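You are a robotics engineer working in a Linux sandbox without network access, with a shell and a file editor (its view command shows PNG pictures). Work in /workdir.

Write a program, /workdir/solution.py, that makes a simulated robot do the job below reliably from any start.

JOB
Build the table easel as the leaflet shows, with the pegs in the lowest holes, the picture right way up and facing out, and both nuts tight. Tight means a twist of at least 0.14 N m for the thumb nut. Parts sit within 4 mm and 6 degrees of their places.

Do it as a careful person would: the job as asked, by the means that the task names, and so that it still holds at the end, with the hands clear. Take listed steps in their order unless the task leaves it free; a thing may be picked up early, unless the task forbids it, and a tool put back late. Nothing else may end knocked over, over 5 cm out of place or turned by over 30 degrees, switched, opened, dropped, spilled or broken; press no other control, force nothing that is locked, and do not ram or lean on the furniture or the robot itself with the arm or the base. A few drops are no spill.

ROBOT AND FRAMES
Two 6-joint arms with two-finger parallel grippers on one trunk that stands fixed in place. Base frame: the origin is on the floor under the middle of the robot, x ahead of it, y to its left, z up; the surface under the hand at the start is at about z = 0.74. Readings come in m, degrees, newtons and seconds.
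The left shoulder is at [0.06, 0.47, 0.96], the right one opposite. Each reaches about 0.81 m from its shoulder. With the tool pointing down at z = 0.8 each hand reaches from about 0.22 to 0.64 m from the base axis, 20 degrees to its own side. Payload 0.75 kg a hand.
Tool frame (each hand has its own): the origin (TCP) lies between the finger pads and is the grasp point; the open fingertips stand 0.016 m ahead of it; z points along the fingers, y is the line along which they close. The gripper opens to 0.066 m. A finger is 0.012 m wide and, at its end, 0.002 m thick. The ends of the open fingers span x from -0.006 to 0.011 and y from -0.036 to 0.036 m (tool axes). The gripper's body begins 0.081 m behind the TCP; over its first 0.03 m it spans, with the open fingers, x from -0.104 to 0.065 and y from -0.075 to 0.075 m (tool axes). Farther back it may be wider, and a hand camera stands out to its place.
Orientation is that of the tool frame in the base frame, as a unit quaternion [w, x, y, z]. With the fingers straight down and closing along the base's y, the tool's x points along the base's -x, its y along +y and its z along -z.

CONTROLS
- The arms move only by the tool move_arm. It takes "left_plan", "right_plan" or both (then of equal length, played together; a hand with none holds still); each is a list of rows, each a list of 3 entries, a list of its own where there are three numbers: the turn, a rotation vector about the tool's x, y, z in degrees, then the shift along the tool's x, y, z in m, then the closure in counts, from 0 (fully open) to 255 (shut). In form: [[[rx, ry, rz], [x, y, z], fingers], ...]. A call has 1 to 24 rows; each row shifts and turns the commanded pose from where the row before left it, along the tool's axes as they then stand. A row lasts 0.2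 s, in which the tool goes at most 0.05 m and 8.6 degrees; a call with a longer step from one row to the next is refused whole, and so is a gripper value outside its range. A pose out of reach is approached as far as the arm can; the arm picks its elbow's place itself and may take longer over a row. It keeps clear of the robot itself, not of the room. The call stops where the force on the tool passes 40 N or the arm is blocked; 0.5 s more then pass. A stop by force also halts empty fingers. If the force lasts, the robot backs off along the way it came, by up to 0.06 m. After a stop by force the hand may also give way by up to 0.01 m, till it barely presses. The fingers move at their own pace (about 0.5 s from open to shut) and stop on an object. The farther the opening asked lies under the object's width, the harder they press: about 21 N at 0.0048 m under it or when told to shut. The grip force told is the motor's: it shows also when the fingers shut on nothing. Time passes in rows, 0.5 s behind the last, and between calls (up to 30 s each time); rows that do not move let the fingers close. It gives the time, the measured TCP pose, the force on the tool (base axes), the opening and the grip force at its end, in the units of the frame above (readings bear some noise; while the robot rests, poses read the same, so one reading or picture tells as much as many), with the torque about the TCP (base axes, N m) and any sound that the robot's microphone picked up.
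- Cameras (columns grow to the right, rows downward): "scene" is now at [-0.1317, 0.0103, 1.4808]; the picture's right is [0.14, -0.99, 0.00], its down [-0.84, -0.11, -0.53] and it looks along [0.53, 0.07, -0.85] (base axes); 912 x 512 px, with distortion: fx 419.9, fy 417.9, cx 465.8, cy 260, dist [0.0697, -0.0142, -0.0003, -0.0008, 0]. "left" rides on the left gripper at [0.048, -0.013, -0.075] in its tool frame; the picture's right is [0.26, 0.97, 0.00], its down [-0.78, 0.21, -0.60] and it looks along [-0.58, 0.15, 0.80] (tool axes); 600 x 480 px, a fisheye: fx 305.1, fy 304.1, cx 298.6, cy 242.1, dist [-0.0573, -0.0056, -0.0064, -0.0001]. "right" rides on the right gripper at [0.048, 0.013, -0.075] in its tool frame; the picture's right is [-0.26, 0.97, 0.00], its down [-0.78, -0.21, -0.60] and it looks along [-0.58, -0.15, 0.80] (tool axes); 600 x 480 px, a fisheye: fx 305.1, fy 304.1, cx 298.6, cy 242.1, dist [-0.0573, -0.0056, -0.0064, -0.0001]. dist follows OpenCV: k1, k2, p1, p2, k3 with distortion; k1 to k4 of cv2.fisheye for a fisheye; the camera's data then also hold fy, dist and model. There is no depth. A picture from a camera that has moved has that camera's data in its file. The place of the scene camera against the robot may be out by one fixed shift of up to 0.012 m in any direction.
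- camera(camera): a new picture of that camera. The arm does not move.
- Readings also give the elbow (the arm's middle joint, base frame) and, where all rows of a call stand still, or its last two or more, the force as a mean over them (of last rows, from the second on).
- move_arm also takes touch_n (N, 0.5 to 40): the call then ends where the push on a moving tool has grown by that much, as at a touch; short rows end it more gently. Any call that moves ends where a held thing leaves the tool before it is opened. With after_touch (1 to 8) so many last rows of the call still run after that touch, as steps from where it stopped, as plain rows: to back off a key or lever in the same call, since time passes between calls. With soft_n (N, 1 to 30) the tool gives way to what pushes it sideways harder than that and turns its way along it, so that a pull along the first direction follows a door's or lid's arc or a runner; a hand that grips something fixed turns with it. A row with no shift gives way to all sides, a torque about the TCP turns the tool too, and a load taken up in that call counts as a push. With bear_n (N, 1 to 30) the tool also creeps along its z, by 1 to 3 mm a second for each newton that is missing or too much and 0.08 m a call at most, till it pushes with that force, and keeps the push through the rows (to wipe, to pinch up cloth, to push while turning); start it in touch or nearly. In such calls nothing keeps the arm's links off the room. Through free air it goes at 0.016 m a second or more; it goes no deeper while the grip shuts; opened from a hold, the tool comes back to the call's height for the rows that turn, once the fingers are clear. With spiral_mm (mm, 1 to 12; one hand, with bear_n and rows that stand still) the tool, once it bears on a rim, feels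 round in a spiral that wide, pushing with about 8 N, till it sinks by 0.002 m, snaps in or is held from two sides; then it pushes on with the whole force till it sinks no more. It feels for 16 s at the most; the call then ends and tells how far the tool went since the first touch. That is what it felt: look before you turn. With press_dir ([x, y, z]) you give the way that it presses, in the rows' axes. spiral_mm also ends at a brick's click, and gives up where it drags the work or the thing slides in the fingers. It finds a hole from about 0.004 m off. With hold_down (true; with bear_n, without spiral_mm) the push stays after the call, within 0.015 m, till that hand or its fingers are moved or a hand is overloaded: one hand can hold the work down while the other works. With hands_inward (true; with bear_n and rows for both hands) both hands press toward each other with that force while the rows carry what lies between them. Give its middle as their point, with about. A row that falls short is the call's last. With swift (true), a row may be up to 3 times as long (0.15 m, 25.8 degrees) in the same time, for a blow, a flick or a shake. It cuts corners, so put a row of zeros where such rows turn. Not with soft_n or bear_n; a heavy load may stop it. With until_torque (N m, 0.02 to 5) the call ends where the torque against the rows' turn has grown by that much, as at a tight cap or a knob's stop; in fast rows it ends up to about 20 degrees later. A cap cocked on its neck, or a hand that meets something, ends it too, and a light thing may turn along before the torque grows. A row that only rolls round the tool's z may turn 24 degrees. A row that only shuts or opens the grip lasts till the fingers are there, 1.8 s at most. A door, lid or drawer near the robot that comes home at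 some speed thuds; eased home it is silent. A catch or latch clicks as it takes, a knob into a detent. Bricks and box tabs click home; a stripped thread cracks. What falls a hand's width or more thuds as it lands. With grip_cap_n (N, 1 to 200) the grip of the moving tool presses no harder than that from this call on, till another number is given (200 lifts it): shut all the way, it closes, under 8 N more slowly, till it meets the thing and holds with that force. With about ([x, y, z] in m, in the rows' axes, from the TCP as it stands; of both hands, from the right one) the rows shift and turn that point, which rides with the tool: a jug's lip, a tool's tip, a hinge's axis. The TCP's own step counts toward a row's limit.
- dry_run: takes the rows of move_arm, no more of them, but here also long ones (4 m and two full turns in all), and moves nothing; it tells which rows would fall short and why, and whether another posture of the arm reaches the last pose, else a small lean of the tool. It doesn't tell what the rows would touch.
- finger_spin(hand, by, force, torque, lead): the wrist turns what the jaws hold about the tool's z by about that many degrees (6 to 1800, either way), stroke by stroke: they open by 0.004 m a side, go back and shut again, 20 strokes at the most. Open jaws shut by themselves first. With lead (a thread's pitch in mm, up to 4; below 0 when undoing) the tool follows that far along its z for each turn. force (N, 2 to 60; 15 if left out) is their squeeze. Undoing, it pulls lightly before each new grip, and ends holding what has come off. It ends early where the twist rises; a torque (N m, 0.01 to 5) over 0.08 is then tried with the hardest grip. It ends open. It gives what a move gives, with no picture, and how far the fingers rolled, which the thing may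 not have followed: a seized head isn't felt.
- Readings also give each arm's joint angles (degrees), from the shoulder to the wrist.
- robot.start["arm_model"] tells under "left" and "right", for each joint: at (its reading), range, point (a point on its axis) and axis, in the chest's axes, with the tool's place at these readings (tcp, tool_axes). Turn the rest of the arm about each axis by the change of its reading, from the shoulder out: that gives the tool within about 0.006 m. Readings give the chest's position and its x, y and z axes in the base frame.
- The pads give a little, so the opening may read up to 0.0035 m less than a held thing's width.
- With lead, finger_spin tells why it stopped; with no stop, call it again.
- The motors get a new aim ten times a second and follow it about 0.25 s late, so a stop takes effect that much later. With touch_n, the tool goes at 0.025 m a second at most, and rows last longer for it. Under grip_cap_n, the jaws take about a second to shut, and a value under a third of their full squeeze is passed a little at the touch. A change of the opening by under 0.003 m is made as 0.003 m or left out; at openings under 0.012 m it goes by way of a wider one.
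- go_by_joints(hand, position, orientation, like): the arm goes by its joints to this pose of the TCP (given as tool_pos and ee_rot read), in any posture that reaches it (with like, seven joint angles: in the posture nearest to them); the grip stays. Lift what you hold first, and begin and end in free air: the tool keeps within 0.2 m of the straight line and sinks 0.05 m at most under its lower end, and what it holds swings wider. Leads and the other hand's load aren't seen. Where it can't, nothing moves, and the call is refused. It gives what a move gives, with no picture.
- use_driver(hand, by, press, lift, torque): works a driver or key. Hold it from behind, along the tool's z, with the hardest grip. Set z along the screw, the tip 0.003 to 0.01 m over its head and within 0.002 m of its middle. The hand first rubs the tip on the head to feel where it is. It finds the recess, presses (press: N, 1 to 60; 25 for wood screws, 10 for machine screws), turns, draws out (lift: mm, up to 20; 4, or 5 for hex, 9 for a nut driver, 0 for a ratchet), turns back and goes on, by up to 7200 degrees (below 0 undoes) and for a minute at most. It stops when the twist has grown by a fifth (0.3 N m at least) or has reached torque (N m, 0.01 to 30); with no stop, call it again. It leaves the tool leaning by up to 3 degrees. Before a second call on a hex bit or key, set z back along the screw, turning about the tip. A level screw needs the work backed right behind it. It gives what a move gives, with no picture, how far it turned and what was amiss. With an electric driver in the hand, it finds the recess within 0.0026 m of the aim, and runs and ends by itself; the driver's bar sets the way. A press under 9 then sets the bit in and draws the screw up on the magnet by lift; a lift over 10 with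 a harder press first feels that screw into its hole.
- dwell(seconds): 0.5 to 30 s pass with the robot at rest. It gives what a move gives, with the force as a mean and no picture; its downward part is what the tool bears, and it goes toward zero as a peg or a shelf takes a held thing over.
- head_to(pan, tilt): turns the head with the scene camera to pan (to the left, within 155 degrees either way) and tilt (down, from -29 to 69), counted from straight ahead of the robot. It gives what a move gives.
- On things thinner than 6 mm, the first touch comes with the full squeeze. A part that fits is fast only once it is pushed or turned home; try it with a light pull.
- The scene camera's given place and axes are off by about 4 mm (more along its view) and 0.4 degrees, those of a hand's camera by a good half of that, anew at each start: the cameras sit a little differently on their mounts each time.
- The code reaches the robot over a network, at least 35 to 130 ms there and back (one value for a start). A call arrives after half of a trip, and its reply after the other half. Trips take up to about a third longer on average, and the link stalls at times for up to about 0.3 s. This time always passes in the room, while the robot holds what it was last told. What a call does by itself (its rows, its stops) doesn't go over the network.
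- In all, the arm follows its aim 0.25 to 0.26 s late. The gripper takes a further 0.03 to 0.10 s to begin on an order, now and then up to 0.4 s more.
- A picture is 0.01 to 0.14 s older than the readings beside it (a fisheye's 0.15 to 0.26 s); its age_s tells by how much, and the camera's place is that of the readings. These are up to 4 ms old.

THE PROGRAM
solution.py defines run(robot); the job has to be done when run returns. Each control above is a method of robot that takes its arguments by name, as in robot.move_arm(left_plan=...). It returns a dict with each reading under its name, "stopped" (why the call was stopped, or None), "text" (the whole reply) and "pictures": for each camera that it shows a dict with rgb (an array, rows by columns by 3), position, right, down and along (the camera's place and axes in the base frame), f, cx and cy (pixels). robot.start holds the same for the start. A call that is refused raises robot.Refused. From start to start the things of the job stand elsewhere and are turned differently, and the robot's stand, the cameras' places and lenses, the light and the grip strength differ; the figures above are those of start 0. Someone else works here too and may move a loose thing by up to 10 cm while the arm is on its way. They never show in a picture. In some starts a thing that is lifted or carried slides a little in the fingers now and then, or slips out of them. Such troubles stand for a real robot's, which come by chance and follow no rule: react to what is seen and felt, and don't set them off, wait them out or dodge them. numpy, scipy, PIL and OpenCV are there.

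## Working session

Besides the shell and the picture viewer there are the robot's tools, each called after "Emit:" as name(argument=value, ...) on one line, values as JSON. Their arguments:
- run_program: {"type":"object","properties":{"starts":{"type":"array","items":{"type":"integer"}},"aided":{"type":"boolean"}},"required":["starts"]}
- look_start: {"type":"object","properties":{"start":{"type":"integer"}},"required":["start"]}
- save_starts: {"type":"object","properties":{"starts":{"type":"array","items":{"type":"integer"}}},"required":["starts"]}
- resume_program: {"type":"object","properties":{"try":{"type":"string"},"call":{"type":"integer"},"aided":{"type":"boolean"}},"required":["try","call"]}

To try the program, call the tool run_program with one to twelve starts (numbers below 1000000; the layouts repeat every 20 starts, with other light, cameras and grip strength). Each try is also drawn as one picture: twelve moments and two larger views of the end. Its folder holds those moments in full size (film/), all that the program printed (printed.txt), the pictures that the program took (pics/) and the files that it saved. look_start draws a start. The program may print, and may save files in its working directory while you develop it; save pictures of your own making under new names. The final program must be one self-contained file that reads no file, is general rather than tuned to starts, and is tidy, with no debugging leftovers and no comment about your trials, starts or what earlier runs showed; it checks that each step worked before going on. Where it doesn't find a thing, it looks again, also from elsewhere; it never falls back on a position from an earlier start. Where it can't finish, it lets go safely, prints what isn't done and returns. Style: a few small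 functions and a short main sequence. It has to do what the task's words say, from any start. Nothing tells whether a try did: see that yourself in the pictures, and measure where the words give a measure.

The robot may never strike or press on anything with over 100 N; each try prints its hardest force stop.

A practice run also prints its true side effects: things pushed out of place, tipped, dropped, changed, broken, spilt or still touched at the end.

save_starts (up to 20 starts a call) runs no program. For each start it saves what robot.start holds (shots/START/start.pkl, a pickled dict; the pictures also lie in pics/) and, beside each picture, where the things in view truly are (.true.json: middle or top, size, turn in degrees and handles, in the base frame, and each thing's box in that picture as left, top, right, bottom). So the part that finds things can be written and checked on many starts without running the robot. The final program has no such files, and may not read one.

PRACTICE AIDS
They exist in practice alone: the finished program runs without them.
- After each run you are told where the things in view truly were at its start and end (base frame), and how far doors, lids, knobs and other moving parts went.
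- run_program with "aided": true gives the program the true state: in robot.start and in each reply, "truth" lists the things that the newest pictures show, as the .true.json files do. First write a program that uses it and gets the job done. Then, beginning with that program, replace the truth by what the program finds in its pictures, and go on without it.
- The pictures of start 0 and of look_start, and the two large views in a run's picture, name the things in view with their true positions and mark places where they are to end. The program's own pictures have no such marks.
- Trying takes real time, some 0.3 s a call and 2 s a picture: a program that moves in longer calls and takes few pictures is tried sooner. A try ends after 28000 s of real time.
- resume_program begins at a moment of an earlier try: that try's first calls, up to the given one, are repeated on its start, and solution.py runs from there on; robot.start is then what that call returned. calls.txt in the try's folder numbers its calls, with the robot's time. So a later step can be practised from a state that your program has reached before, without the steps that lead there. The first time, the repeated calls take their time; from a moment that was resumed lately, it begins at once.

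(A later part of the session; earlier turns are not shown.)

```bash
cd /workdir; cat src/j_nut.py src/k_main.py; cat dev/hooks.py dev/s5.py dev/build.py dev/ed.py dev/lib.py
```

```text
# ---------------------------------------------------------------- tightening

TWISTS = pinches([Z * 12], Y, -Z, range(24, 73, 6), 27.5, 5.5)
NOTCH, TIGHT = 7.5, 0.2


def widest_swing(cell, nut):
    """The arm that can best swing round the nut, and its tool poses in the nut's frame, clockwise."""
    obstacles, swings = cell.obstacles(None, nut), []

    def free(arm, T):
        postures = [arm.solve(nut.T @ pose(Z * height) @ T) for height in (4, -7)]
        return all(q is not None and slack(q) > 4.5 for q in postures) and obstacles.gap(arm.body(postures[1], 42)[:3]) > 8

    for arm, grasp in product(cell.arms, TWISTS):
        flagged = [(free(arm, T), T) for T in (turn(-Z * angle) @ grasp.T for angle in np.arange(0, 360, NOTCH))]
        swings += [(arm, [T for _, T in run][:21]) for ok, run in groupby(flagged * 2, key=lambda f: f[0]) if ok]
    arm, swing = max(swings, key=lambda s: (len(s[1]) - 1) * -s[1][0][2, 2], default=(None, []))
    if len(swing) < 4:
        raise Trouble("there is no room to turn it")
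    return arm, swing


def regrip(cell, arm, nut, swing, force):
    """Swings the open hand back and grips the nut."""
    nearest = np.argmin([norm(spin_of(inv(nut.T @ T) @ arm.hand.T)) for T in swing])
    arm.follow([nut.T @ T for T in swing[nearest::-1]])
    stir(cell, [arm], nut, PLAY[NUT])
    arm.settle(nut.T @ swing[0], PAD, 1.2)
    log('regrip',force,'err',(inv(nut.T)@arm.hand.T@inv(swing[0]))[:3,3],'h %.2f'%offset(cell,nut)[2,3],'base',six(inv(cell.board.T)@cell.base.T)[[0,1,5]])
    arm.rest()
    arm.grip(0, force)
    if not 22 < arm.width < 30:
        raise Trouble("the fingers missed it")


def twist(cell, arm, nut):
    """The torque about the nut's axis, from the mean of some readings of the last joint's."""
    axis, torque = chain(arm.mount, arm.q)[-1][:3, 2], np.array(arm.torque)
    for _ in range(3):
        cell.note(cell.robot.dwell(seconds=0.5))
        torque += arm.torque
    return torque @ axis / 4 / (nut.T[:3, 2] @ axis)


def stroke(cell, arm, nut, swing, hard):
    """Turns the nut, bearing down a little, till the swing ends or the nut resists. Gives how surely it resisted early on:
    2 if its corners forced the jaws open or the easel turned with it, 1 if the wrist lagged under the twist."""
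    regrip(cell, arm, nut, swing, 200 if hard else 8)
    poses = [nut.T @ pose(-Z * min(1, k / 2)) @ T for k, T in enumerate(swing)][1:]
    pace, narrowest = 2 if hard else 7, arm.width
    for first in range(0, len(poses), pace):
        stretch = poses[first:first + pace]
        arm.follow(stretch)
        lag, narrowest = spin_of(inv(arm.hand.T) @ stretch[-1])[2], min(narrowest, arm.width)
        astray = norm(np.cross(at(arm.hand.T, PAD) - at(stretch[-1], PAD), nut.T[:3, 2])) > 3.3
        felt = twist(cell, arm, nut) if hard and lag > 0.7 else 0
        resistance = 2 if arm.width > narrowest + 0.6 or (astray and lag > 0.5) else int(felt > TIGHT)
        log('  felt %.2f'%felt,'w %.1f'%arm.width,'lag %.2f'%lag,'d %.1f'%norm(np.cross(at(arm.hand.T,PAD)-at(stretch[-1],PAD),nut.T[:3,2])),'r',resistance)
        if resistance or astray:
            break
    log('stroke',hard,'deg',NOTCH*min(first+pace,len(poses)),resistance)
    arm.rest()
    arm.grip(42)
    return resistance * (first * NOTCH < 60)


def tighten(cell, nut):
    """Runs a nut down with a light grip, then goes on with the hardest till it resists fresh grips again and again."""
    arm, swing = widest_swing(cell, nut)
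    sweep, sureness = NOTCH * (len(swing) - 1), 0
    log('swing',arm.name,sweep,'lean %.0f'%(np.arccos(-swing[0][2,2])/RAD))
    cell.park(cell.other(arm))
    arm.grip(42)
    arm.travel(arm.posture(nut.T @ swing[0] @ pose(-Z * 25)))
    stir(cell, [arm], nut, PLAY[NUT])
    arm.settle(nut.T @ swing[0], PAD, 2)
    for _ in range(int(480 * offset(cell, nut)[2, 3] / sweep)):
        if offset(cell, nut)[2, 3] > 1.3:
            stroke(cell, arm, nut, swing, False)
    snap(cell,'seated',(swing,))
    for _ in range(int(1200 / sweep) + 8):
        resistance = stroke(cell, arm, nut, swing, True)
        sureness = sureness + resistance if resistance else 0
        if sureness >= 3 and offset(cell, nut)[2, 3] < 2:
            return withdraw(arm, 0)
    raise Trouble("it does not get tight")


# ---------------------------------------------------------------- truing up

RUN_UP, BACK = 14, pose(-Z * 20)


def pusher(arm, obstacles, frame, spot, way):
    """How much room shut fingertips have at best to push along way at a spot of this frame, and the tool's pose there."""
    trunk = Obstacles([(PLATFORM, pose())])

    def room(T):
        skew, start = abs(T[:3, 0] @ way), frame @ pose(-way * RUN_UP) @ T
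        postures = [arm.solve(P) for P in (start @ BACK, start, frame @ T) if T[:3, 2] @ way > 0.6 and skew < 0.45]
        if not postures or any(q is None for q in postures):
            return -99
        *far, near = (arm.body(q, 0) for q in postures)
        return min(obstacles.gap(near) + 2, obstacles.gap(near[:3] + far[0]) / 2.5, trunk.gap(far[0] + far[1]) / 2 - 9,
                   *(slack(q) / 2 for q in postures), 6 - 6 * skew)

    poses = [aimed(spot, rng.normal(way, 0.5), rng.normal(size=3)) @ pose(X * rng.uniform(-3, 3) - PAD) for _ in range(1500)]
    for spread in (8, 4, 2):
        best = sorted(poses, key=room)[-5:]
        poses = best + [pose(spot, rng.normal(0, spread, 3)) @ pose(-np.array(spot)) @ T for T in best * 20]
    return max(((room(T), T) for T in poses), key=lambda option: option[0])


def advance(cell, arm, tool, distances):
    """Brings shut fingertips to the tool poses for these distances, with a look at the easel before each."""
    arm.grip(0)
    arm.travel(arm.posture(tool(-RUN_UP) @ BACK))
    for distance in distances:
        stir(cell, [arm], cell.ledge, PLAY[LEDGE])
        arm.settle(tool(distance), PAD, 1, 3)
        log('  advance',arm.name,distance,at(inv(tool(distance))@arm.hand.T,PAD)-PAD,'base',six(inv(cell.board.T)@cell.base.T)[[0,1,5]])


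def steady(cell, arm, swept):
    """Holds the base down by a runner, clear of what the other hand will sweep."""
    obstacles = cell.obstacles(None, also=swept)
    room, T = max((pusher(arm, obstacles, cell.base.T, (x, 100 * arm.side, 37), -Z) for x in (-20, -45)), key=lambda o: o[0])
    log('steady',arm.name,room)
    if room < 0.5:
        raise Trouble("the base cannot be held")
    advance(cell, arm, lambda distance: cell.base.T @ pose(-Z * distance) @ T, (-RUN_UP, 4))
    arm.nudge(cell.base.T @ pose(-Z * 8) @ T, PAD)
    arm.press(arm.hand.T, -Z, 12)
    log('  pressed',at(inv(cell.base.T)@arm.hand.T,PAD),cell.robot.last[arm.name+'_contact_force'])


def shove(cell, part, spot, way, beyond):
    """Pushes a part along way, ever harder, till so far beyond where this spot of it belongs. The other hand holds the base."""
    seat, obstacles = seats(cell)[part], cell.obstacles(None, part)
    room, T, arm = max(((*pusher(arm, obstacles, seat.pose(0), spot, way), arm) for arm in cell.arms), key=lambda o: o[0])
    log('shove',names(cell)[part],room,arm.name,T is not None and (T[:3,2],T[:3,0]))
    if room < 0.5:
        raise Trouble("there is no room to push")

    def tool(distance):
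        return seat.pose(0) @ pose(way * distance) @ T

    cell.park(arm)
    steady(cell, cell.other(arm), [p for P in (tool(-RUN_UP) @ BACK, tool(0)) for p in arm.body(arm.posture(P), 0)])
    advance(cell, arm, tool, (-RUN_UP, -RUN_UP))
    reached, depth, miss = -RUN_UP, 0, FLAT
    while reached < beyond and depth < 16 and norm(np.cross(miss, way)) < 6:
        arm.press(tool(min(reached + 4, beyond + 1.5)), seat.pose(0)[:3, :3] @ way, depth)
        miss = at(inv(seat.pose(0)) @ arm.hand.T, PAD) - at(T, PAD)
        reached, depth = miss @ way, depth + 2 * (miss @ way < reached + 1)
        log('  reached %.1f depth %d'%(reached,depth),miss,cell.robot.last[arm.name+'_contact_force'])
    arm.follow([tool(max(min(reached, 0) - 5, -RUN_UP)), tool(-RUN_UP), tool(-RUN_UP) @ BACK])
    withdraw(cell.other(arm), 0)


def gauge(cell, peg):
    """How far a peg stands out of its hole, which shows only from its side. Unseen, it counts as far out."""
    arm, axis = cell.arms[peg is cell.pegs[0]], peg.T[:3, 2]
    arm.grip(OPEN)
    for height in (4, 1, 10):
        guess = inv(peg.parent.T) @ seats(cell)[peg].pose(height) @ turn(-Y * 3)
        peg.put(peg.parent, guess, 0)
        choice = cell.viewpoints(arm, at(peg.T, Z * 9), (100, 220), cell.obstacles(arm), 21, 40, cell.base.T[:3, 1] * arm.side)
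        ranked = sorted(choice, key=lambda c: -len(c[1].edges([peg], cell.scene).get(peg, ())) / norm(c[1].T[:3, 3] - peg.T[:3, 3]) ** 0.5
                        * (1 - abs(unit(c[1].T[:3, 3] - peg.T[:3, 3]) @ axis)))
        arm.visit([q for q, _ in ranked])
        with suppress(Trouble):
            share = stir(cell, [arm], peg, (0.3, 0.3, 5, 0.5, 0.5, 0))
            x, y, out = offset(cell, peg)[:3, 3]
            log('gauge',names(cell)[peg],len(choice),offset(cell,peg)[:3,3],len(cell.views[0].edges([peg],cell.scene).get(peg,())))
            if share > 0.65 and np.hypot(x, y) < 3.5 and out > -2:
                return out
    peg.put(peg.parent, guess, 0)
    return height


def misplaced(cell, tolerance):
    """The pushes that the pegs and the canvas need; they creep when the easel is rocked."""
    pushes = [(peg, (-2.5, 0, 18), -Z, 1.5) for peg in cell.pegs if gauge(cell, peg) > tolerance]
    behold(cell, [[cell.canvas], [cell.ledge]], at(cell.canvas.T, Z * 30), 130)
    stir(cell, cell.arms, cell.canvas, SHIFTED)
    aside = offset(cell, cell.canvas)[1, 3]
    log('canvas',six(offset(cell,cell.canvas)),'meadow',meadow(cell,cell.views,cell.canvas.T))
    return pushes + [(cell.canvas, (0, 89 * np.sign(aside), 35), -Y * np.sign(aside), -1)] * int(abs(aside) > tolerance)


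# ---------------------------------------------------------------- the job

NAMES = {POT: "the pot", UPRIGHT: "an upright", PEG: "a peg", LEDGE: "the ledge", CANVAS: "the canvas",
         CLAMP: "the clamp bar", RAIL: "the head rail", NUT: "a thumb nut"}


def clear_hands(cell):
    """Takes the empty hands away; a hand that has lost its part is empty, too."""
    for arm in cell.arms:
        if arm.held and arm.width < EMPTY:
            arm.held.put(cell.board, inv(cell.board.T) @ arm.held.T, 0)
            cell.scene.remove(arm.held)
            arm.held = None
        if not arm.held and cell.obstacles(arm).gap(arm.body(arm.q, arm.width)) < 10:
            with suppress(Trouble):
                withdraw(arm, max(12, 34 - arm.width) * (arm.width > EMPTY))
        arm.anchor()
    for arm in cell.arms:
        if not arm.held:
            with suppress(Trouble):
                cell.park(arm)


def start_afresh(cell):
    """After trouble: clears the hands and finds the easel anew."""
    clear_hands(cell)
    refit([cell.view()], [cell.base] + cell.easel, cell.scene, [(cell.base, (6, 6, 0, 0, 0, 2))])


def found_at(cell, part, parent, T):
    """Whether a close look from two sides shows the part near this pose."""
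    part.put(parent, inv(parent.T) @ T, 0)
    cell.scene = [other for other in cell.scene if other is not part] + [part]
    behold(cell, [[part]], at(T, part.shape.middle), 100)
    return cell.look(cell.arms, ([part], [(part, SHIFTED)]))[0] > (0.6 if part.shape.black else 0.68)


def recover(cell, part, attempt):
    """Finds a part anew: in the hand, where it was last, in its seat, where it lay at first or nearby.
    Every other time a held part is put down."""
    start_afresh(cell)
    last, seat, arm = part.T, seats(cell)[part], cell.holder
    if arm:
        behold(cell, [[part]], at(last, part.shape.middle), 100)
        sight(cell, cell.arms, part, SLID)
        cell.park(cell.other(arm))
        if attempt % 2:
            return
        put_down(cell, arm)
        last = part.T
    places = [(part.parent, last)] * (part in cell.scene)
    if norm(offset(cell, part)[:2, 3]) < 12:
        places.append((seat.bearer, seat.pose(6 * (part.shape is NUT))))
    if part in cell.homes and norm((inv(cell.board.T @ cell.homes[part]) @ last)[:3, 3]) < 60:
        places.append((cell.board, cell.board.T @ cell.homes[part]))
    if not any(found_at(cell, part, *place) for place in places):
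        part.put(cell.board, inv(cell.board.T) @ last, 0)
        seek(cell, part, at(inv(cell.board.T) @ last, part.shape.middle) + rng.normal(size=3) * 15 * (attempt - 1), 140)


def install(cell, part):
    """Puts a part in its place, in several attempts if need be."""
    for attempt in range(8):
        try:
            if attempt or part not in cell.scene:
                recover(cell, part, attempt)
            if not seated(cell, part):
                mount(cell, part)
            snap(cell,names(cell)[part])
            if part.shape is NUT:
                tighten(cell, part)
            return
        except Trouble as trouble:
            print(f"Trouble with {NAMES[part.shape]}: {trouble}.")
            log('TROUBLE',trouble); snap(cell,'trouble')
    raise Trouble(f"{NAMES[part.shape]} could not be {'put on and tightened' if part.shape is NUT else 'put in'}")


def true_up(cell):
    """Pushes back what has crept till it measures right."""
    for tolerance in (2.4, 2.7, 3, 3.4, 3.8):
        try:
            pushes = misplaced(cell, tolerance)
            if not pushes:
                return
            for push in pushes:
                shove(cell, *push)
        except Trouble as trouble:
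            print(f"Trouble with truing up: {trouble}.")
            log('TROUBLE',trouble); snap(cell,'trouble')
            start_afresh(cell)


def finish(cell):
    """Puts down what is still held, takes the hands away and tells what is not in its place."""
    for _ in range(3):
        clear_hands(cell)
        if not cell.holder:
            break
        with suppress(Trouble):
            put_down(cell, cell.holder)
    for part in seats(cell):
        T = offset(cell, part)
        if part not in cell.easel or abs(T[:3, 3]).max() > 4 or T[2, 2] < np.cos(6 * RAD):
            print(f"Not done: {NAMES[part.shape]} is not in its place.")
    if meadow(cell, cell.views, cell.canvas.T) < 0.3:
        print("Not done: the picture does not show the right way up.")


def run(robot):
    Frame.error, Frame.cov = np.zeros(0), np.zeros((0, 0))
    cell = Cell(robot)
    try:
        survey(cell)
        for part in seats(cell):
            install(cell, part)
            if part.shape is NUT:
                true_up(cell)
    except Trouble as trouble:
        print(f"Not done: {trouble}.")
    finish(cell)
import io
TRUTH=[]; CALLS=[0]; MOVES=[]; NOW=[0]; CELL=[None]; SHOTS=[0]; QUIET=[False]
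class Spy:
    def __init__(s,robot): s.robot=robot; s.start=robot.start; s.Refused=robot.Refused; s.last=robot.start
    def __getattr__(s,name):
        def call(**kw):
            r=getattr(s.robot,name)(**kw); CALLS[0]+=1; NOW[0]=r.get('t',NOW[0])
            if 'truth' in r and name=='camera': TRUTH.append((CALLS[0],NOW[0],kw['camera'],r['truth']))
            if name!='camera':
                s.last=r
                ex=[x for x in r['text'].split('\n') if not x.startswith(('hardest press','stops so far','left_','right_','chest','head','t:','left joints','right joints'))]
                if ex or r['stopped']: log('!!',r['stopped'],ex)
            return r
        return call
LOGF=[]
def log(*a):
    if not LOGF: LOGF.append(open('log.txt','a') if RUN[0] else None)
    print('[%d %.0fs]'%(CALLS[0],NOW[0]),*a,flush=True,file=LOGF[0])
    if RUN[0] and a and str(a[0]).startswith(('=====','!!','done','pegs')): print('[%d %.0fs]'%(CALLS[0],NOW[0]),*a[:2],flush=True)
RUN=[False]
class P(pickle.Pickler):
    def persistent_id(s,o):
        if isinstance(o,Spy): return 'ROBOT'
        if isinstance(o,Shape) or (isinstance(o,type) and o.__module__==Frame.__module__):
            for k,v in globals().items():
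                if v is o: return k
                if k in('FINGERS','KNUCKLES') and o in v: return '%s[%d]'%(k,v.index(o))
def dumps(x): f=io.BytesIO(); P(f).dump(x); return f.getvalue()
def loads(b,robot=None):
    class U(pickle.Unpickler):
        def persistent_load(s,k): return robot if k=='ROBOT' else eval(k,globals())
    return U(io.BytesIO(b)).load()
def snap(c,tag='',extra=None):
    keep=c.lenses,getattr(c,'views',None); c.views=[]
    c.lenses={k:{**p,'rgb':np.zeros(p['rgb'].shape,np.uint8)} for k,p in c.lenses.items()}
    open(('pre_%04d.pkl'%CALLS[0]) if tag=='pre' else 'snap_%d%s.pkl'%(CALLS[0],tag and '_'+tag),'wb').write(zlib.compress(dumps((c,Frame.every,Frame.error,Frame.cov.astype(np.float32) if tag=='pre' else Frame.cov,CALLS[0],extra)),1)); c.lenses,c.views=keep
def restore(b,robot=None):
    c,Frame.every,Frame.error,Frame.cov,CALLS[0],extra=loads(zlib.decompress(b),robot); CELL[0]=c; c.extra=extra; Frame.cov=Frame.cov.astype(float)
    for a in c.arms: a.__dict__.setdefault('strained',False)
    return c
def bare(v):
    w=View(v.picture,v.eye,v.blockers); w.fixed=v.fixed; return w
def hook():
    global fit
    look0,fit0,drive0=Cell.look,fit,Arm.drive
    def look(c,arms,*first):
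        for a in arms: a.rest()
        if SAVE: snap(c,'pre',(arms,first))
        r=look0(c,arms,*first); n=names(c)
        log('look',[a.name[0] for a in arms],' '.join('%s %.2f'%('+'.join(n[b] for b in g[0]) if len(g[0])<3 else 'easel',v) for g,v in zip(first,r)))
        cv2.imwrite('look_%04d.jpg'%CALLS[0],np.hstack([overlay(v,c.scene,c.scene,1.5) for v in c.views]),[cv2.IMWRITE_JPEG_QUALITY,85])
        return r
    def drive(a,path,learn=False,**kw):
        q0=a.q; drive0(a,path,learn,**kw); MOVES.append((a.name,q0,np.array(path[-3:]),inverse(inv(a.mount)@a.aim),a.q,learn,bool(a.held)))
    Cell.look,Arm.drive=look,drive
SAVE=True
def state(a,T=None,tag=''):
    r=a.cell.robot.last; e='' if T is None else six(inv(T)@a.hand.T)
    log(tag,a.name[0],'err',e,'q',a.q.round(),'F',r[a.name+'_contact_force'],'w %.1f'%a.width)
def run(robot):
    import traceback
    RUN[0]=True; hook(); robot=Spy(robot)
    if STATE: c=restore(base64.b64decode(STATE),robot); c.note(robot.start) if 'left_tool_pos' in robot.start else 0
    else: c=CELL[0]=Cell(robot)
    try: steps(c)
    except Exception: print(traceback.format_exc()[-900:])
    snap(c,'end'); pickle.dump(MOVES,open('moves.pkl','wb')); pickle.dump(TRUTH,open('truth.pkl','wb'))
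import resource,os
def steps(c):
    if not STATE: survey(c); snap(c,'survey')
    try:
        for part in list(seats(c))[:LAST]:
            log('=====',names(c)[part],time.ctime(),'cpu %.0f'%time.process_time(),'rss %.0f'%(resource.getrusage(0).ru_maxrss/1e3))
            if not (STATE and part.shape is not NUT and seated(c,part)): install(c,part)
            if part.shape is NUT:
                log('===== true',time.ctime()); snap(c,'tight')
                true_up(c)
    except Trouble as trouble: print('Not done:',trouble); log('GAVE UP',trouble)
    finish(c)
    for p in seats(c): log('  end',names(c)[p],six(offset(c,p)))
    c.robot.camera(camera='scene')
    log('done',time.ctime())
LAST=11
"usage: build.py steps.py [snapshot]"
import sys,glob,base64
src=''.join(open(f).read() for f in sorted(glob.glob('/workdir/src/[a-y]_*.py')))
st=base64.b64encode(open(glob.glob(sys.argv[2])[0],'rb').read()).decode() if len(sys.argv)>2 else ''
open('/workdir/solution.py','w').write(src+open('/workdir/dev/dbg.py').read()+open('/workdir/dev/hooks.py').read()+open(sys.argv[1]).read()+'\nSTATE=%r\n'%st)
print(len(st),glob.glob(sys.argv[2]) if st else '')
def sub(f,a,b,n=1):
    f='/workdir/src/'+[x for x in __import__('os').listdir('/workdir/src') if x.startswith(f+'_')][0]
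    s=open(f).read(); assert s.count(a)>=1,(f,a); open(f,'w').write(s.replace(a,b) if n==0 else s.replace(a,b,n))
def redo(f,start,end,new):
    f='/workdir/src/'+[x for x in __import__('os').listdir('/workdir/src') if x.startswith(f+'_')][0]
    s=open(f).read(); i=s.index(start); j=s.index(end,i+1) if end else len(s); open(f,'w').write(s[:i]+new+s[j:])
import glob,pickle,sys,json,time,os
for f in sorted(glob.glob('/workdir/src/[a-y]_*.py'))+['/workdir/dev/dbg.py','/workdir/dev/hooks.py']: exec(compile(open(f).read(),f,'exec'))
from tools import grid
def load(p): return restore(open(sorted(glob.glob('/workdir/runs/'+p))[-1],'rb').read())

from tools import loadpic
def pics(run):
    "call number -> picture file"
    d='/workdir/runs/'+run; cams=[int(l.split()[0]) for l in open(d+'/calls.txt') if 'camera' in l]
    fs=sorted(glob.glob(d+'/pics/*.png'),key=lambda f:int(f.split('/')[-1].split('_')[0])); fs=[f for f in fs if not f.split('/')[-1].startswith('000_')]
    return dict(zip(cams[-len(fs):],fs[-len(cams):]))
def viewof(c,f):
    n=f.split('_')[-1][:-4]; arm={'left':c.left,'right':c.right}.get(n)
    return View(loadpic(f),arm.eye if arm else c.head,c.left.bulk+c.right.bulk+[a.stalk for a in c.arms if a is not arm]+[c.platform])
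def lastviews(run,c):
    P=pics(run); k=CALLS[0]; out=[]
    while k in P: out.insert(0,viewof(c,P[k])); k-=1
    return out
```

```bash
cd /workdir; ls runs | tail -15; for s in 20 33 34; do echo "== $s"; grep -v -E "look|seen|   fk|   at |felt|regrip|stroke" runs/031_start$s/log.txt | cut -c1-220 | tail -70; done
```

```text
030_start6
030_start8
030_start9
031_start20
031_start21
031_start22
031_start23
031_start25
031_start27
031_start28
031_start31
031_start33
031_start34
031_start35
031_start37
== 20
[37 80s] locate pot 0.72 [105.46 277.44   0.6    0.1   -0.21   0.12]
[37 80s] locate nut0 0.7 [-24.39 268.42  -0.07  -0.34   0.07   0.  ]
[37 80s] locate nut1 0.66 [-73.93 404.86  -3.45  63.16  62.01 -72.  ]
[47 113s] locate nut1 0.8 [-14.08 364.43   0.47  -0.33  -0.03   0.28]
[79 186s] locate ledge 0.92 [ -85.28 -265.44    0.08    0.08   -0.98   -0.07]
[79 186s] locate rail 0.86 [  35.89 -284.94   11.42  126.67    2.38 -125.78]
[82 214s] meadow [np.float64(1.54), 0.4, np.float64(-1.54), 0.4]
[82 214s] ===== pot Mon Dec 28 14:43:13 2026 cpu 54 rss 303
[82 214s] plan pot 8.8 [('left', array([ 1., -0., 29.]), array([ 0.2, -0.1, -1. ]))]
[133 277s] final 0.6 [-1.    0.53  0.  ] [-0.73 -0.48  0.59] base [29.62  0.27  0.22  0.01 -0.02 -0.02]
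[133 277s] ===== up0 Mon Dec 28 14:45:12 2026 cpu 68 rss 303
[133 277s] plan up0 9.4 [('left', array([ -5.,   0., 134.]), array([-1. ,  0. , -0.3]))]
[194 364s] final 0.1 [-0.08 -0.65  0.  ] [-0.5   0.67 -0.81] base [29.81  0.66  0.29  0.03 -0.01 -0.01]
[194 364s] ===== up1 Mon Dec 28 14:47:59 2026 cpu 89 rss 303
[194 364s] plan up1 8.7 [('left', array([ -5.,   0., 134.]), array([-1. ,  0. , -0.3]))]
[255 464s] final -0.3 [-0.22  0.06  0.  ] [ 0.04  0.65 -0.59] base [29.62  0.22  0.31  0.03 -0.02  0.02]
[255 464s] ===== peg0 Mon Dec 28 14:50:49 2026 cpu 112 rss 303
[255 464s] plan peg0 24.2 [('left', array([-4.,  0., 10.]), array([-1. ,  0. , -0.3]))]
[353 603s] final 1.3 [ 0.17 -0.05  0.  ] [-1.21 -2.46  2.34] base [37.83 -2.82  0.31  0.07  0.01  2.11]
[353 603s] ===== peg1 Mon Dec 28 14:55:53 2026 cpu 153 rss 303
[353 603s] plan peg1 12.5 [('left', array([-3.,  2., 10.]), array([-0.9,  0.5, -0.1]))]
[420 714s] final 1.1 [ 0.09 -1.52  0.  ] [-1.71 -1.47 -0.19] base [38.16 -2.75  0.27  0.09 -0.04  2.03]
[420 714s] ===== ledge Mon Dec 28 14:59:22 2026 cpu 178 rss 303
[420 714s] plan ledge 28.1 [('right', array([-10.,   0.,   6.]), array([ 0.,  0., -1.])), ('left', array([-10.,  42.,   8.]), array([ 0. , -0.9, -0.4]))]
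[435 767s] !! stopped in row 4 (right hand): the force on the tool passed its limit at 44 N (the readings are from after the stop); the commanded pose is now the measured one ['stopped in row 4 (right hand): the force on
[435 767s] TROUBLE the right arm fell short: stopped in row 4 (right hand): the force on the tool passed its limit at 44 N (the readings are from after the stop); the commanded pose is now the measured one
[454 802s] plan ledge 27.3 [('right', array([-10.,   0.,   6.]), array([ 0.,  0., -1.])), ('left', array([-10.,  57.,   8.]), array([ 0. , -1. , -0.3]))]
[469 846s] !! stopped in row 4 (right hand): the force on the tool passed its limit at 45 N (the readings are from after the stop); the commanded pose is now the measured one ['stopped in row 4 (right hand): the force on
[469 846s] TROUBLE the right arm fell short: stopped in row 4 (right hand): the force on the tool passed its limit at 45 N (the readings are from after the stop); the commanded pose is now the measured one
[488 881s] plan ledge 28.1 [('right', array([-10.,   0.,   6.]), array([ 0.,  0., -1.])), ('left', array([-10.,  42.,   8.]), array([ 0. , -0.9, -0.4]))]
[503 931s] !! stopped in row 4 (right hand): the force on the tool passed its limit at 40 N (the readings are from after the stop); the commanded pose is now the measured one ['stopped in row 4 (right hand): the force on
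[503 931s] TROUBLE the right arm fell short: stopped in row 4 (right hand): the force on the tool passed its limit at 40 N (the readings are from after the stop); the commanded pose is now the measured one
[522 965s] plan ledge 29.2 [('right', array([-11.,   0.,   7.]), array([-0.1,  0. , -1. ])), ('left', array([-10.,  27.,   8.]), array([ 0. , -1. , -0.3]))]
[535 1005s] !! stopped in row 4 (right hand): the force on the tool passed its limit at 65 N (the readings are from after the stop); the commanded pose is now the measured one ['stopped in row 4 (right hand): the force o
[535 1005s] TROUBLE the right arm fell short: stopped in row 4 (right hand): the force on the tool passed its limit at 65 N (the readings are from after the stop); the commanded pose is now the measured one
[554 1039s] plan ledge 29.0 [('right', array([-10.,   0.,   6.]), array([ 0.,  0., -1.])), ('left', array([-10.,  73.,   7.]), array([ 0. , -0.8, -0.6]))]
[568 1083s] !! stopped in row 4 (right hand): the force on the tool passed its limit at 40 N (the readings are from after the stop); the commanded pose is now the measured one ['stopped in row 4 (right hand): the force o
[568 1083s] TROUBLE the right arm fell short: stopped in row 4 (right hand): the force on the tool passed its limit at 40 N (the readings are from after the stop); the commanded pose is now the measured one
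[587 1116s] plan ledge 27.7 [('right', array([-10., -15.,   6.]), array([ 0.,  0., -1.])), ('left', array([-10.,  42.,   8.]), array([ 0. , -1. , -0.3]))]
[601 1160s] !! stopped in row 4 (right hand): the force on the tool passed its limit at 42 N (the readings are from after the stop); the commanded pose is now the measured one ['stopped in row 4 (right hand): the force o
[601 1160s] TROUBLE the right arm fell short: stopped in row 4 (right hand): the force on the tool passed its limit at 42 N (the readings are from after the stop); the commanded pose is now the measured one
[620 1192s] plan ledge 28.1 [('right', array([-10., -15.,   6.]), array([ 0.,  0., -1.])), ('left', array([-10.,  27.,   8.]), array([ 0. , -1. , -0.3]))]
[633 1232s] !! stopped in row 4 (right hand): the force on the tool passed its limit at 52 N (the readings are from after the stop); the commanded pose is now the measured one ['stopped in row 4 (right hand): the force o
[633 1232s] TROUBLE the right arm fell short: stopped in row 4 (right hand): the force on the tool passed its limit at 52 N (the readings are from after the stop); the commanded pose is now the measured one
[653 1267s] plan ledge 25.5 [('right', array([-10., -15.,   6.]), array([ 0.,  0., -1.])), ('left', array([-10.,  27.,   8.]), array([ 0. , -1. , -0.3]))]
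[667 1317s] !! stopped in row 3 (right hand): the force on the tool passed its limit at 70 N (the readings are from after the stop); the commanded pose is now the measured one ['stopped in row 3 (right hand): the force o
[667 1317s] TROUBLE the right arm fell short: stopped in row 3 (right hand): the force on the tool passed its limit at 70 N (the readings are from after the stop); the commanded pose is now the measured one
[667 1317s] GAVE UP the ledge could not be put in
[674 1330s]   end pot [-0.71  1.16  0.17  0.64 -1.05  0.61]
[674 1330s]   end up0 [-0.23 -0.16  0.34 -0.14  0.61 -0.5 ]
[674 1330s]   end up1 [-0.09  0.34 -0.29 -0.03  0.67  0.08]
[674 1330s]   end peg0 [-0.79  0.73  1.04  1.02 -3.37  2.42]
[674 1330s]   end peg1 [-0.76 -0.84  1.15 -1.57 -1.63 -0.11]
[674 1330s]   end ledge [-135.24 -258.68 -110.98   -0.01   -8.63   -2.13]
[674 1330s]   end canvas [  77.34 -265.41  -96.39    0.09   -8.9    -1.7 ]
[674 1330s]   end clamp [ -59.24 -261.02 -232.02    0.26   -8.85   -1.66]
[674 1330s]   end rail [ -21.19 -281.6  -257.77  136.42    0.59 -116.85]
[674 1330s]   end nut0 [ -64.5   334.02 -286.51   -0.47   -8.41   -1.04]
[674 1330s]   end nut1 [ -48.04  308.38 -284.73   -2.35   -8.96   -1.93]
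[675 1330s] done Mon Dec 28 15:13:10 2026
== 33
[36 76s] locate pot 0.69 [114.4  375.94   0.46  -0.3   -0.84   1.25]
[36 76s] locate nut0 0.68 [-67.46 267.6   -0.1    0.45   0.01  -0.42]
[36 76s] locate nut1 0.66 [ 25.   284.61   2.13 -24.98  69.98  33.84]
[46 112s] locate nut1 0.73 [-103.83  410.57   -7.68  -14.07   -0.89    0.57]
[75 174s] locate ledge 0.88 [ -85.62 -265.4    -0.28    0.11   -0.53   -0.05]
[75 174s] locate rail 0.96 [  49.86 -243.48    9.06    0.12    0.79    2.57]
[77 200s] meadow [np.float64(1.62), 0.4, np.float64(-1.62), 0.4]
[77 200s] ===== pot Mon Dec 28 14:44:05 2026 cpu 58 rss 295
[77 200s] plan pot 10.3 [('left', array([ 2., -3., 30.]), array([ 0.4, -0.6, -0.7]))]
[128 270s] final 0.5 [ 1.1  -0.26  0.  ] [-0.48 -1.19 -0.62] base [29.96 -0.06  0.16  0.01  0.08 -0.07]
[128 270s] ===== up0 Mon Dec 28 14:45:56 2026 cpu 69 rss 295
[128 270s] plan up0 23.3 [('left', array([ -4.,   0., 132.]), array([-0.9,  0. , -0.5])), ('right', array([ 4.,  0., 98.]), array([ 0.9,  0. , -0.5]))]
[220 413s] final 0.0 [-0.38  0.1   0.  ] [-0.02  0.58  1.13] base [29.87 -0.33  0.13 -0.05  0.01 -0.04]
[220 413s] ===== up1 Mon Dec 28 14:49:41 2026 cpu 91 rss 295
[220 413s] plan up1 11.0 [('left', array([ -5.,   0., 134.]), array([-1. ,  0. , -0.3]))]
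[291 514s] final 0.2 [-0.08 -0.21  0.  ] [ 0.04  0.36 -0.56] base [29.84 -0.15  0.18 -0.05  0.06 -0.16]
[291 514s] ===== peg0 Mon Dec 28 14:52:59 2026 cpu 117 rss 295
[291 514s] plan peg0 18.6 [('left', array([-3.,  1.,  9.]), array([-0.8,  0.2, -0.6]))]
[369 612s] in mount: it has turned in the fingers h 25.5
[370 614s] TROUBLE it has turned in the fingers
[384 640s] TROUBLE no grasp serves
[417 701s] plan peg0 1008.0 [('left', array([-3., -3., 11.]), array([-0.7, -0.7, -0. ]))]
[436 738s] TROUBLE it has to be laid elsewhere first
[449 766s] TROUBLE no grasp serves
[484 836s] plan peg0 25.1 [('left', array([-3., -2.,  9.]), array([-0.7, -0.4, -0.6]))]
[559 932s] in mount: the left arm does not reach h 12.0
[560 936s] TROUBLE the left arm does not reach
[576 963s] plan peg0 29.0 [('left', array([-1., -1.,  7.]), array([-0.5, -0.7, -0.5]))]
[620 1013s] final 1.6 [ 0.21 -0.71  0.  ] [-1.72 -2.34  0.01] base [34.89 -0.65  0.16 -0.03  0.08  1.12]
[620 1013s] ===== peg1 Mon Dec 28 15:06:55 2026 cpu 223 rss 295
[620 1013s] plan peg1 12.1 [('left', array([-3., -3.,  9.]), array([-0.7, -0.7, -0.4]))]
[687 1105s] final 1.0 [0.59 1.26 0.  ] [ 3.09 -2.29  0.21] base [40.18 -2.34  0.17 -0.03  0.07  0.19]
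[687 1105s] ===== ledge Mon Dec 28 15:09:36 2026 cpu 243 rss 295
[687 1105s] plan ledge 30.4 [('right', array([-10.,   1.,   6.]), array([ 0. ,  0.3, -1. ])), ('left', array([-10.,  87.,   8.]), array([ 0. , -1. , -0.3]))]
[766 1256s] in mount: it pushes the easel along h 183.5
[767 1261s] TROUBLE it pushes the easel along
[784 1293s] TROUBLE no grasp serves
[833 1392s] locate ledge 0.91 [118.56 311.86  -0.16   0.03  -0.02  20.83]
[833 1392s] plan ledge 1010.3 [('left', array([-10.,  88.,   6.]), array([ 0. , -0.5, -0.9]))]
[848 1420s] TROUBLE it has to be laid elsewhere first
[862 1452s] TROUBLE no grasp serves
[898 1522s] plan ledge 1006.4 [('left', array([-10., -15.,   6.]), array([ 0.,  0., -1.]))]
[915 1551s] TROUBLE it has to be laid elsewhere first
[928 1576s] TROUBLE no grasp serves
[962 1637s] plan ledge 1005.0 [('left', array([-10.,   0.,   6.]), array([ 0.,  0., -1.]))]
[980 1674s] TROUBLE it has to be laid elsewhere first
[993 1701s] TROUBLE no grasp serves
[993 1701s] GAVE UP the ledge could not be put in
[1008 1723s]   end pot [ 0.56  0.05 -0.12 -0.99 -0.96 -0.63]
[1008 1723s]   end up0 [-0.05 -0.01 -0.08 -0.11 -0.18 -0.8 ]
[1008 1723s]   end up1 [-0.45  0.17 -0.41 -0.12  0.53 -0.04]
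[1008 1723s]   end peg0 [-0.87 -0.07  0.74 -4.76 -3.06 -0.03]
[1008 1723s]   end peg1 [-0.36  0.18  0.68  1.27 -1.57  0.47]
[1008 1723s]   end ledge [-134.18  355.92 -107.46    5.5    -6.26  -73.16]
[1008 1723s]   end canvas [  44.75 -260.41 -101.27    0.5    -8.89   -5.63]
[1008 1723s]   end clamp [ -88.8  -248.21 -236.78    0.61   -8.26   -5.19]
[1008 1723s]   end rail [ -33.24 -231.07 -262.28    0.5    -8.39   -2.26]
[1008 1723s]   end nut0 [-105.62  350.33 -290.29    0.11   -7.68   -5.77]
[1008 1723s]   end nut1 [-118.61  377.18 -301.29  -12.1    -8.82   -6.29]
[1009 1723s] done Mon Dec 28 15:23:46 2026
== 34
[36 74s] locate pot 0.75 [-86.74 382.26   1.9    0.42  -1.49   0.5 ]
[36 74s] locate nut0 0.86 [-95.78 286.59   1.94   0.11  -0.37   0.71]
[36 74s] locate nut1 0.84 [-149.22  360.35    1.23   -0.11    0.25   -1.14]
[68 165s] locate ledge 0.81 [-119.43 -298.49   -0.49   -0.64    0.88 -176.29]
[68 165s] locate rail 0.9 [  60.34 -265.56    8.12    0.42    0.1     0.18]
[70 189s] meadow [np.float64(1.57), 0.4, np.float64(-1.57), 0.4]
[70 189s] ===== pot Mon Dec 28 14:43:38 2026 cpu 54 rss 305
[70 189s] plan pot 8.5 [('left', array([-2., -2., 30.]), array([-0.4, -0.4, -0.9]))]
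[118 249s] final 0.4 [ 0.05 -0.15  0.  ] [-0.93 -0.07 -0.07] base [29.79 -0.91  0.1  -0.09  0.15  0.02]
[118 249s] ===== up0 Mon Dec 28 14:45:36 2026 cpu 66 rss 305
[118 249s] plan up0 9.5 [('left', array([ -5.,   0., 134.]), array([-1. ,  0. , -0.3]))]
[177 335s] final 0.4 [-0.25 -0.24  0.  ] [ 0.13  0.78 -0.24] base [29.64 -1.    0.2  -0.06  0.12  0.09]
[177 335s] ===== up1 Mon Dec 28 14:48:16 2026 cpu 86 rss 305
[177 335s] plan up1 8.7 [('left', array([ -5.,   0., 134.]), array([-1. ,  0. , -0.3]))]
[234 421s] final 0.0 [-0.56 -0.05  0.  ] [-0.05  0.75 -0.34] base [29.75 -0.53  0.2  -0.06  0.09 -0.18]
[234 421s] ===== peg0 Mon Dec 28 14:50:52 2026 cpu 106 rss 305
[234 421s] plan peg0 13.1 [('left', array([-3.,  2.,  9.]), array([-0.8,  0.5, -0.4]))]
[298 520s] final 0.8 [-0.95 -1.19  0.  ] [-1.39 -0.12 -1.56] base [32.7  -0.89  0.23 -0.03  0.1   0.57]
[298 520s] ===== peg1 Mon Dec 28 14:53:55 2026 cpu 132 rss 305
[298 520s] plan peg1 11.2 [('left', array([-3.,  2., 10.]), array([-0.8,  0.5, -0.3]))]
[355 608s] final 1.3 [ 0.79 -0.53  0.  ] [-1.43 -2.55 -0.13] base [33.14 -1.26  0.22 -0.02  0.11  0.6 ]
[355 608s] ===== ledge Mon Dec 28 14:56:27 2026 cpu 150 rss 305
[355 608s] plan ledge 25.1 [('right', array([-10.,   0.,   6.]), array([ 0.,  0., -1.])), ('left', array([-10.,  27.,   8.]), array([ 0. , -1. , -0.3]))]
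[459 784s] in mount: it binds h 175.7
[460 788s] TROUBLE it binds
[477 819s] plan ledge 6.1 [('left', array([-11.,  27.,   7.]), array([ 0. , -1. , -0.2]))]
[525 873s] final 0.1 [-0.1   0.02  0.  ] [ 0.14 -1.82  0.01] base [32.51 -1.4   0.17 -0.03  0.09  0.55]
[525 873s] ===== canvas Mon Dec 28 15:04:47 2026 cpu 221 rss 305
[525 873s] plan canvas 16.0 [('right', array([  0., -77., 110.]), array([ 0. ,  0.9, -0.5]))]
[591 970s] final 0.0 [ 0.27 -0.49  0.  ] [-0.14  0.34 -0.33] base [32.79 -1.46  0.13 -0.03  0.08  0.64]
[591 970s] ===== clamp Mon Dec 28 15:07:13 2026 cpu 238 rss 305
[591 970s] plan clamp 16.8 [('right', array([ -8., -28.,   5.]), array([ 0. ,  0.8, -0.6]))]
[611 1011s] !! stopped in row 5 (right hand): the held thing left the tool; the commanded pose is now the measured one ['stopped in row 5 (right hand): the held thing left the tool; the commanded pose is now the measured
[611 1011s] TROUBLE the right arm fell short: stopped in row 5 (right hand): the held thing left the tool; the commanded pose is now the measured one
[626 1036s] locate clamp 0.82 [  24.29 -261.01    7.5    -0.36   16.73   -6.27]
[626 1036s] TROUBLE no grasp serves
[644 1091s] TROUBLE no grasp serves
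[665 1142s] TROUBLE no grasp serves
[688 1197s] TROUBLE no grasp serves
[710 1248s] TROUBLE no grasp serves
[731 1295s] TROUBLE no grasp serves
[752 1345s] TROUBLE no grasp serves
[752 1345s] GAVE UP the clamp bar could not be put in
[759 1370s]   end pot [-0.    0.59 -0.31 -0.27 -0.79 -0.06]
[759 1370s]   end up0 [-0.21 -0.08 -0.3   0.03  0.13  0.42]
[759 1370s]   end up1 [-0.25  0.09  0.04  0.02  0.09 -0.22]
[759 1370s]   end peg0 [-0.73 -0.28  1.11  0.41 -1.96 -1.53]
[759 1370s]   end peg1 [-0.64  0.18  0.92 -0.21 -2.52 -0.1 ]
[759 1370s]   end ledge [ 0.62 -0.15  0.14 -0.05 -3.87 -0.11]
[759 1370s]   end canvas [-0.68 -0.46 -0.16  0.01  2.92 -0.15]
[759 1370s]   end clamp [ -21.78 -260.96 -228.25    1.03   11.08   -7.04]
[759 1370s]   end rail [  14.03 -265.36 -254.19    0.18   -8.72   -0.54]
[759 1370s]   end nut0 [-128.41  349.96 -295.4    -0.39   -8.36   -0.47]
[759 1370s]   end nut1 [-182.24  302.88 -302.95   -0.41   -7.95   -1.82]
[760 1370s] done Mon Dec 28 15:14:20 2026
```

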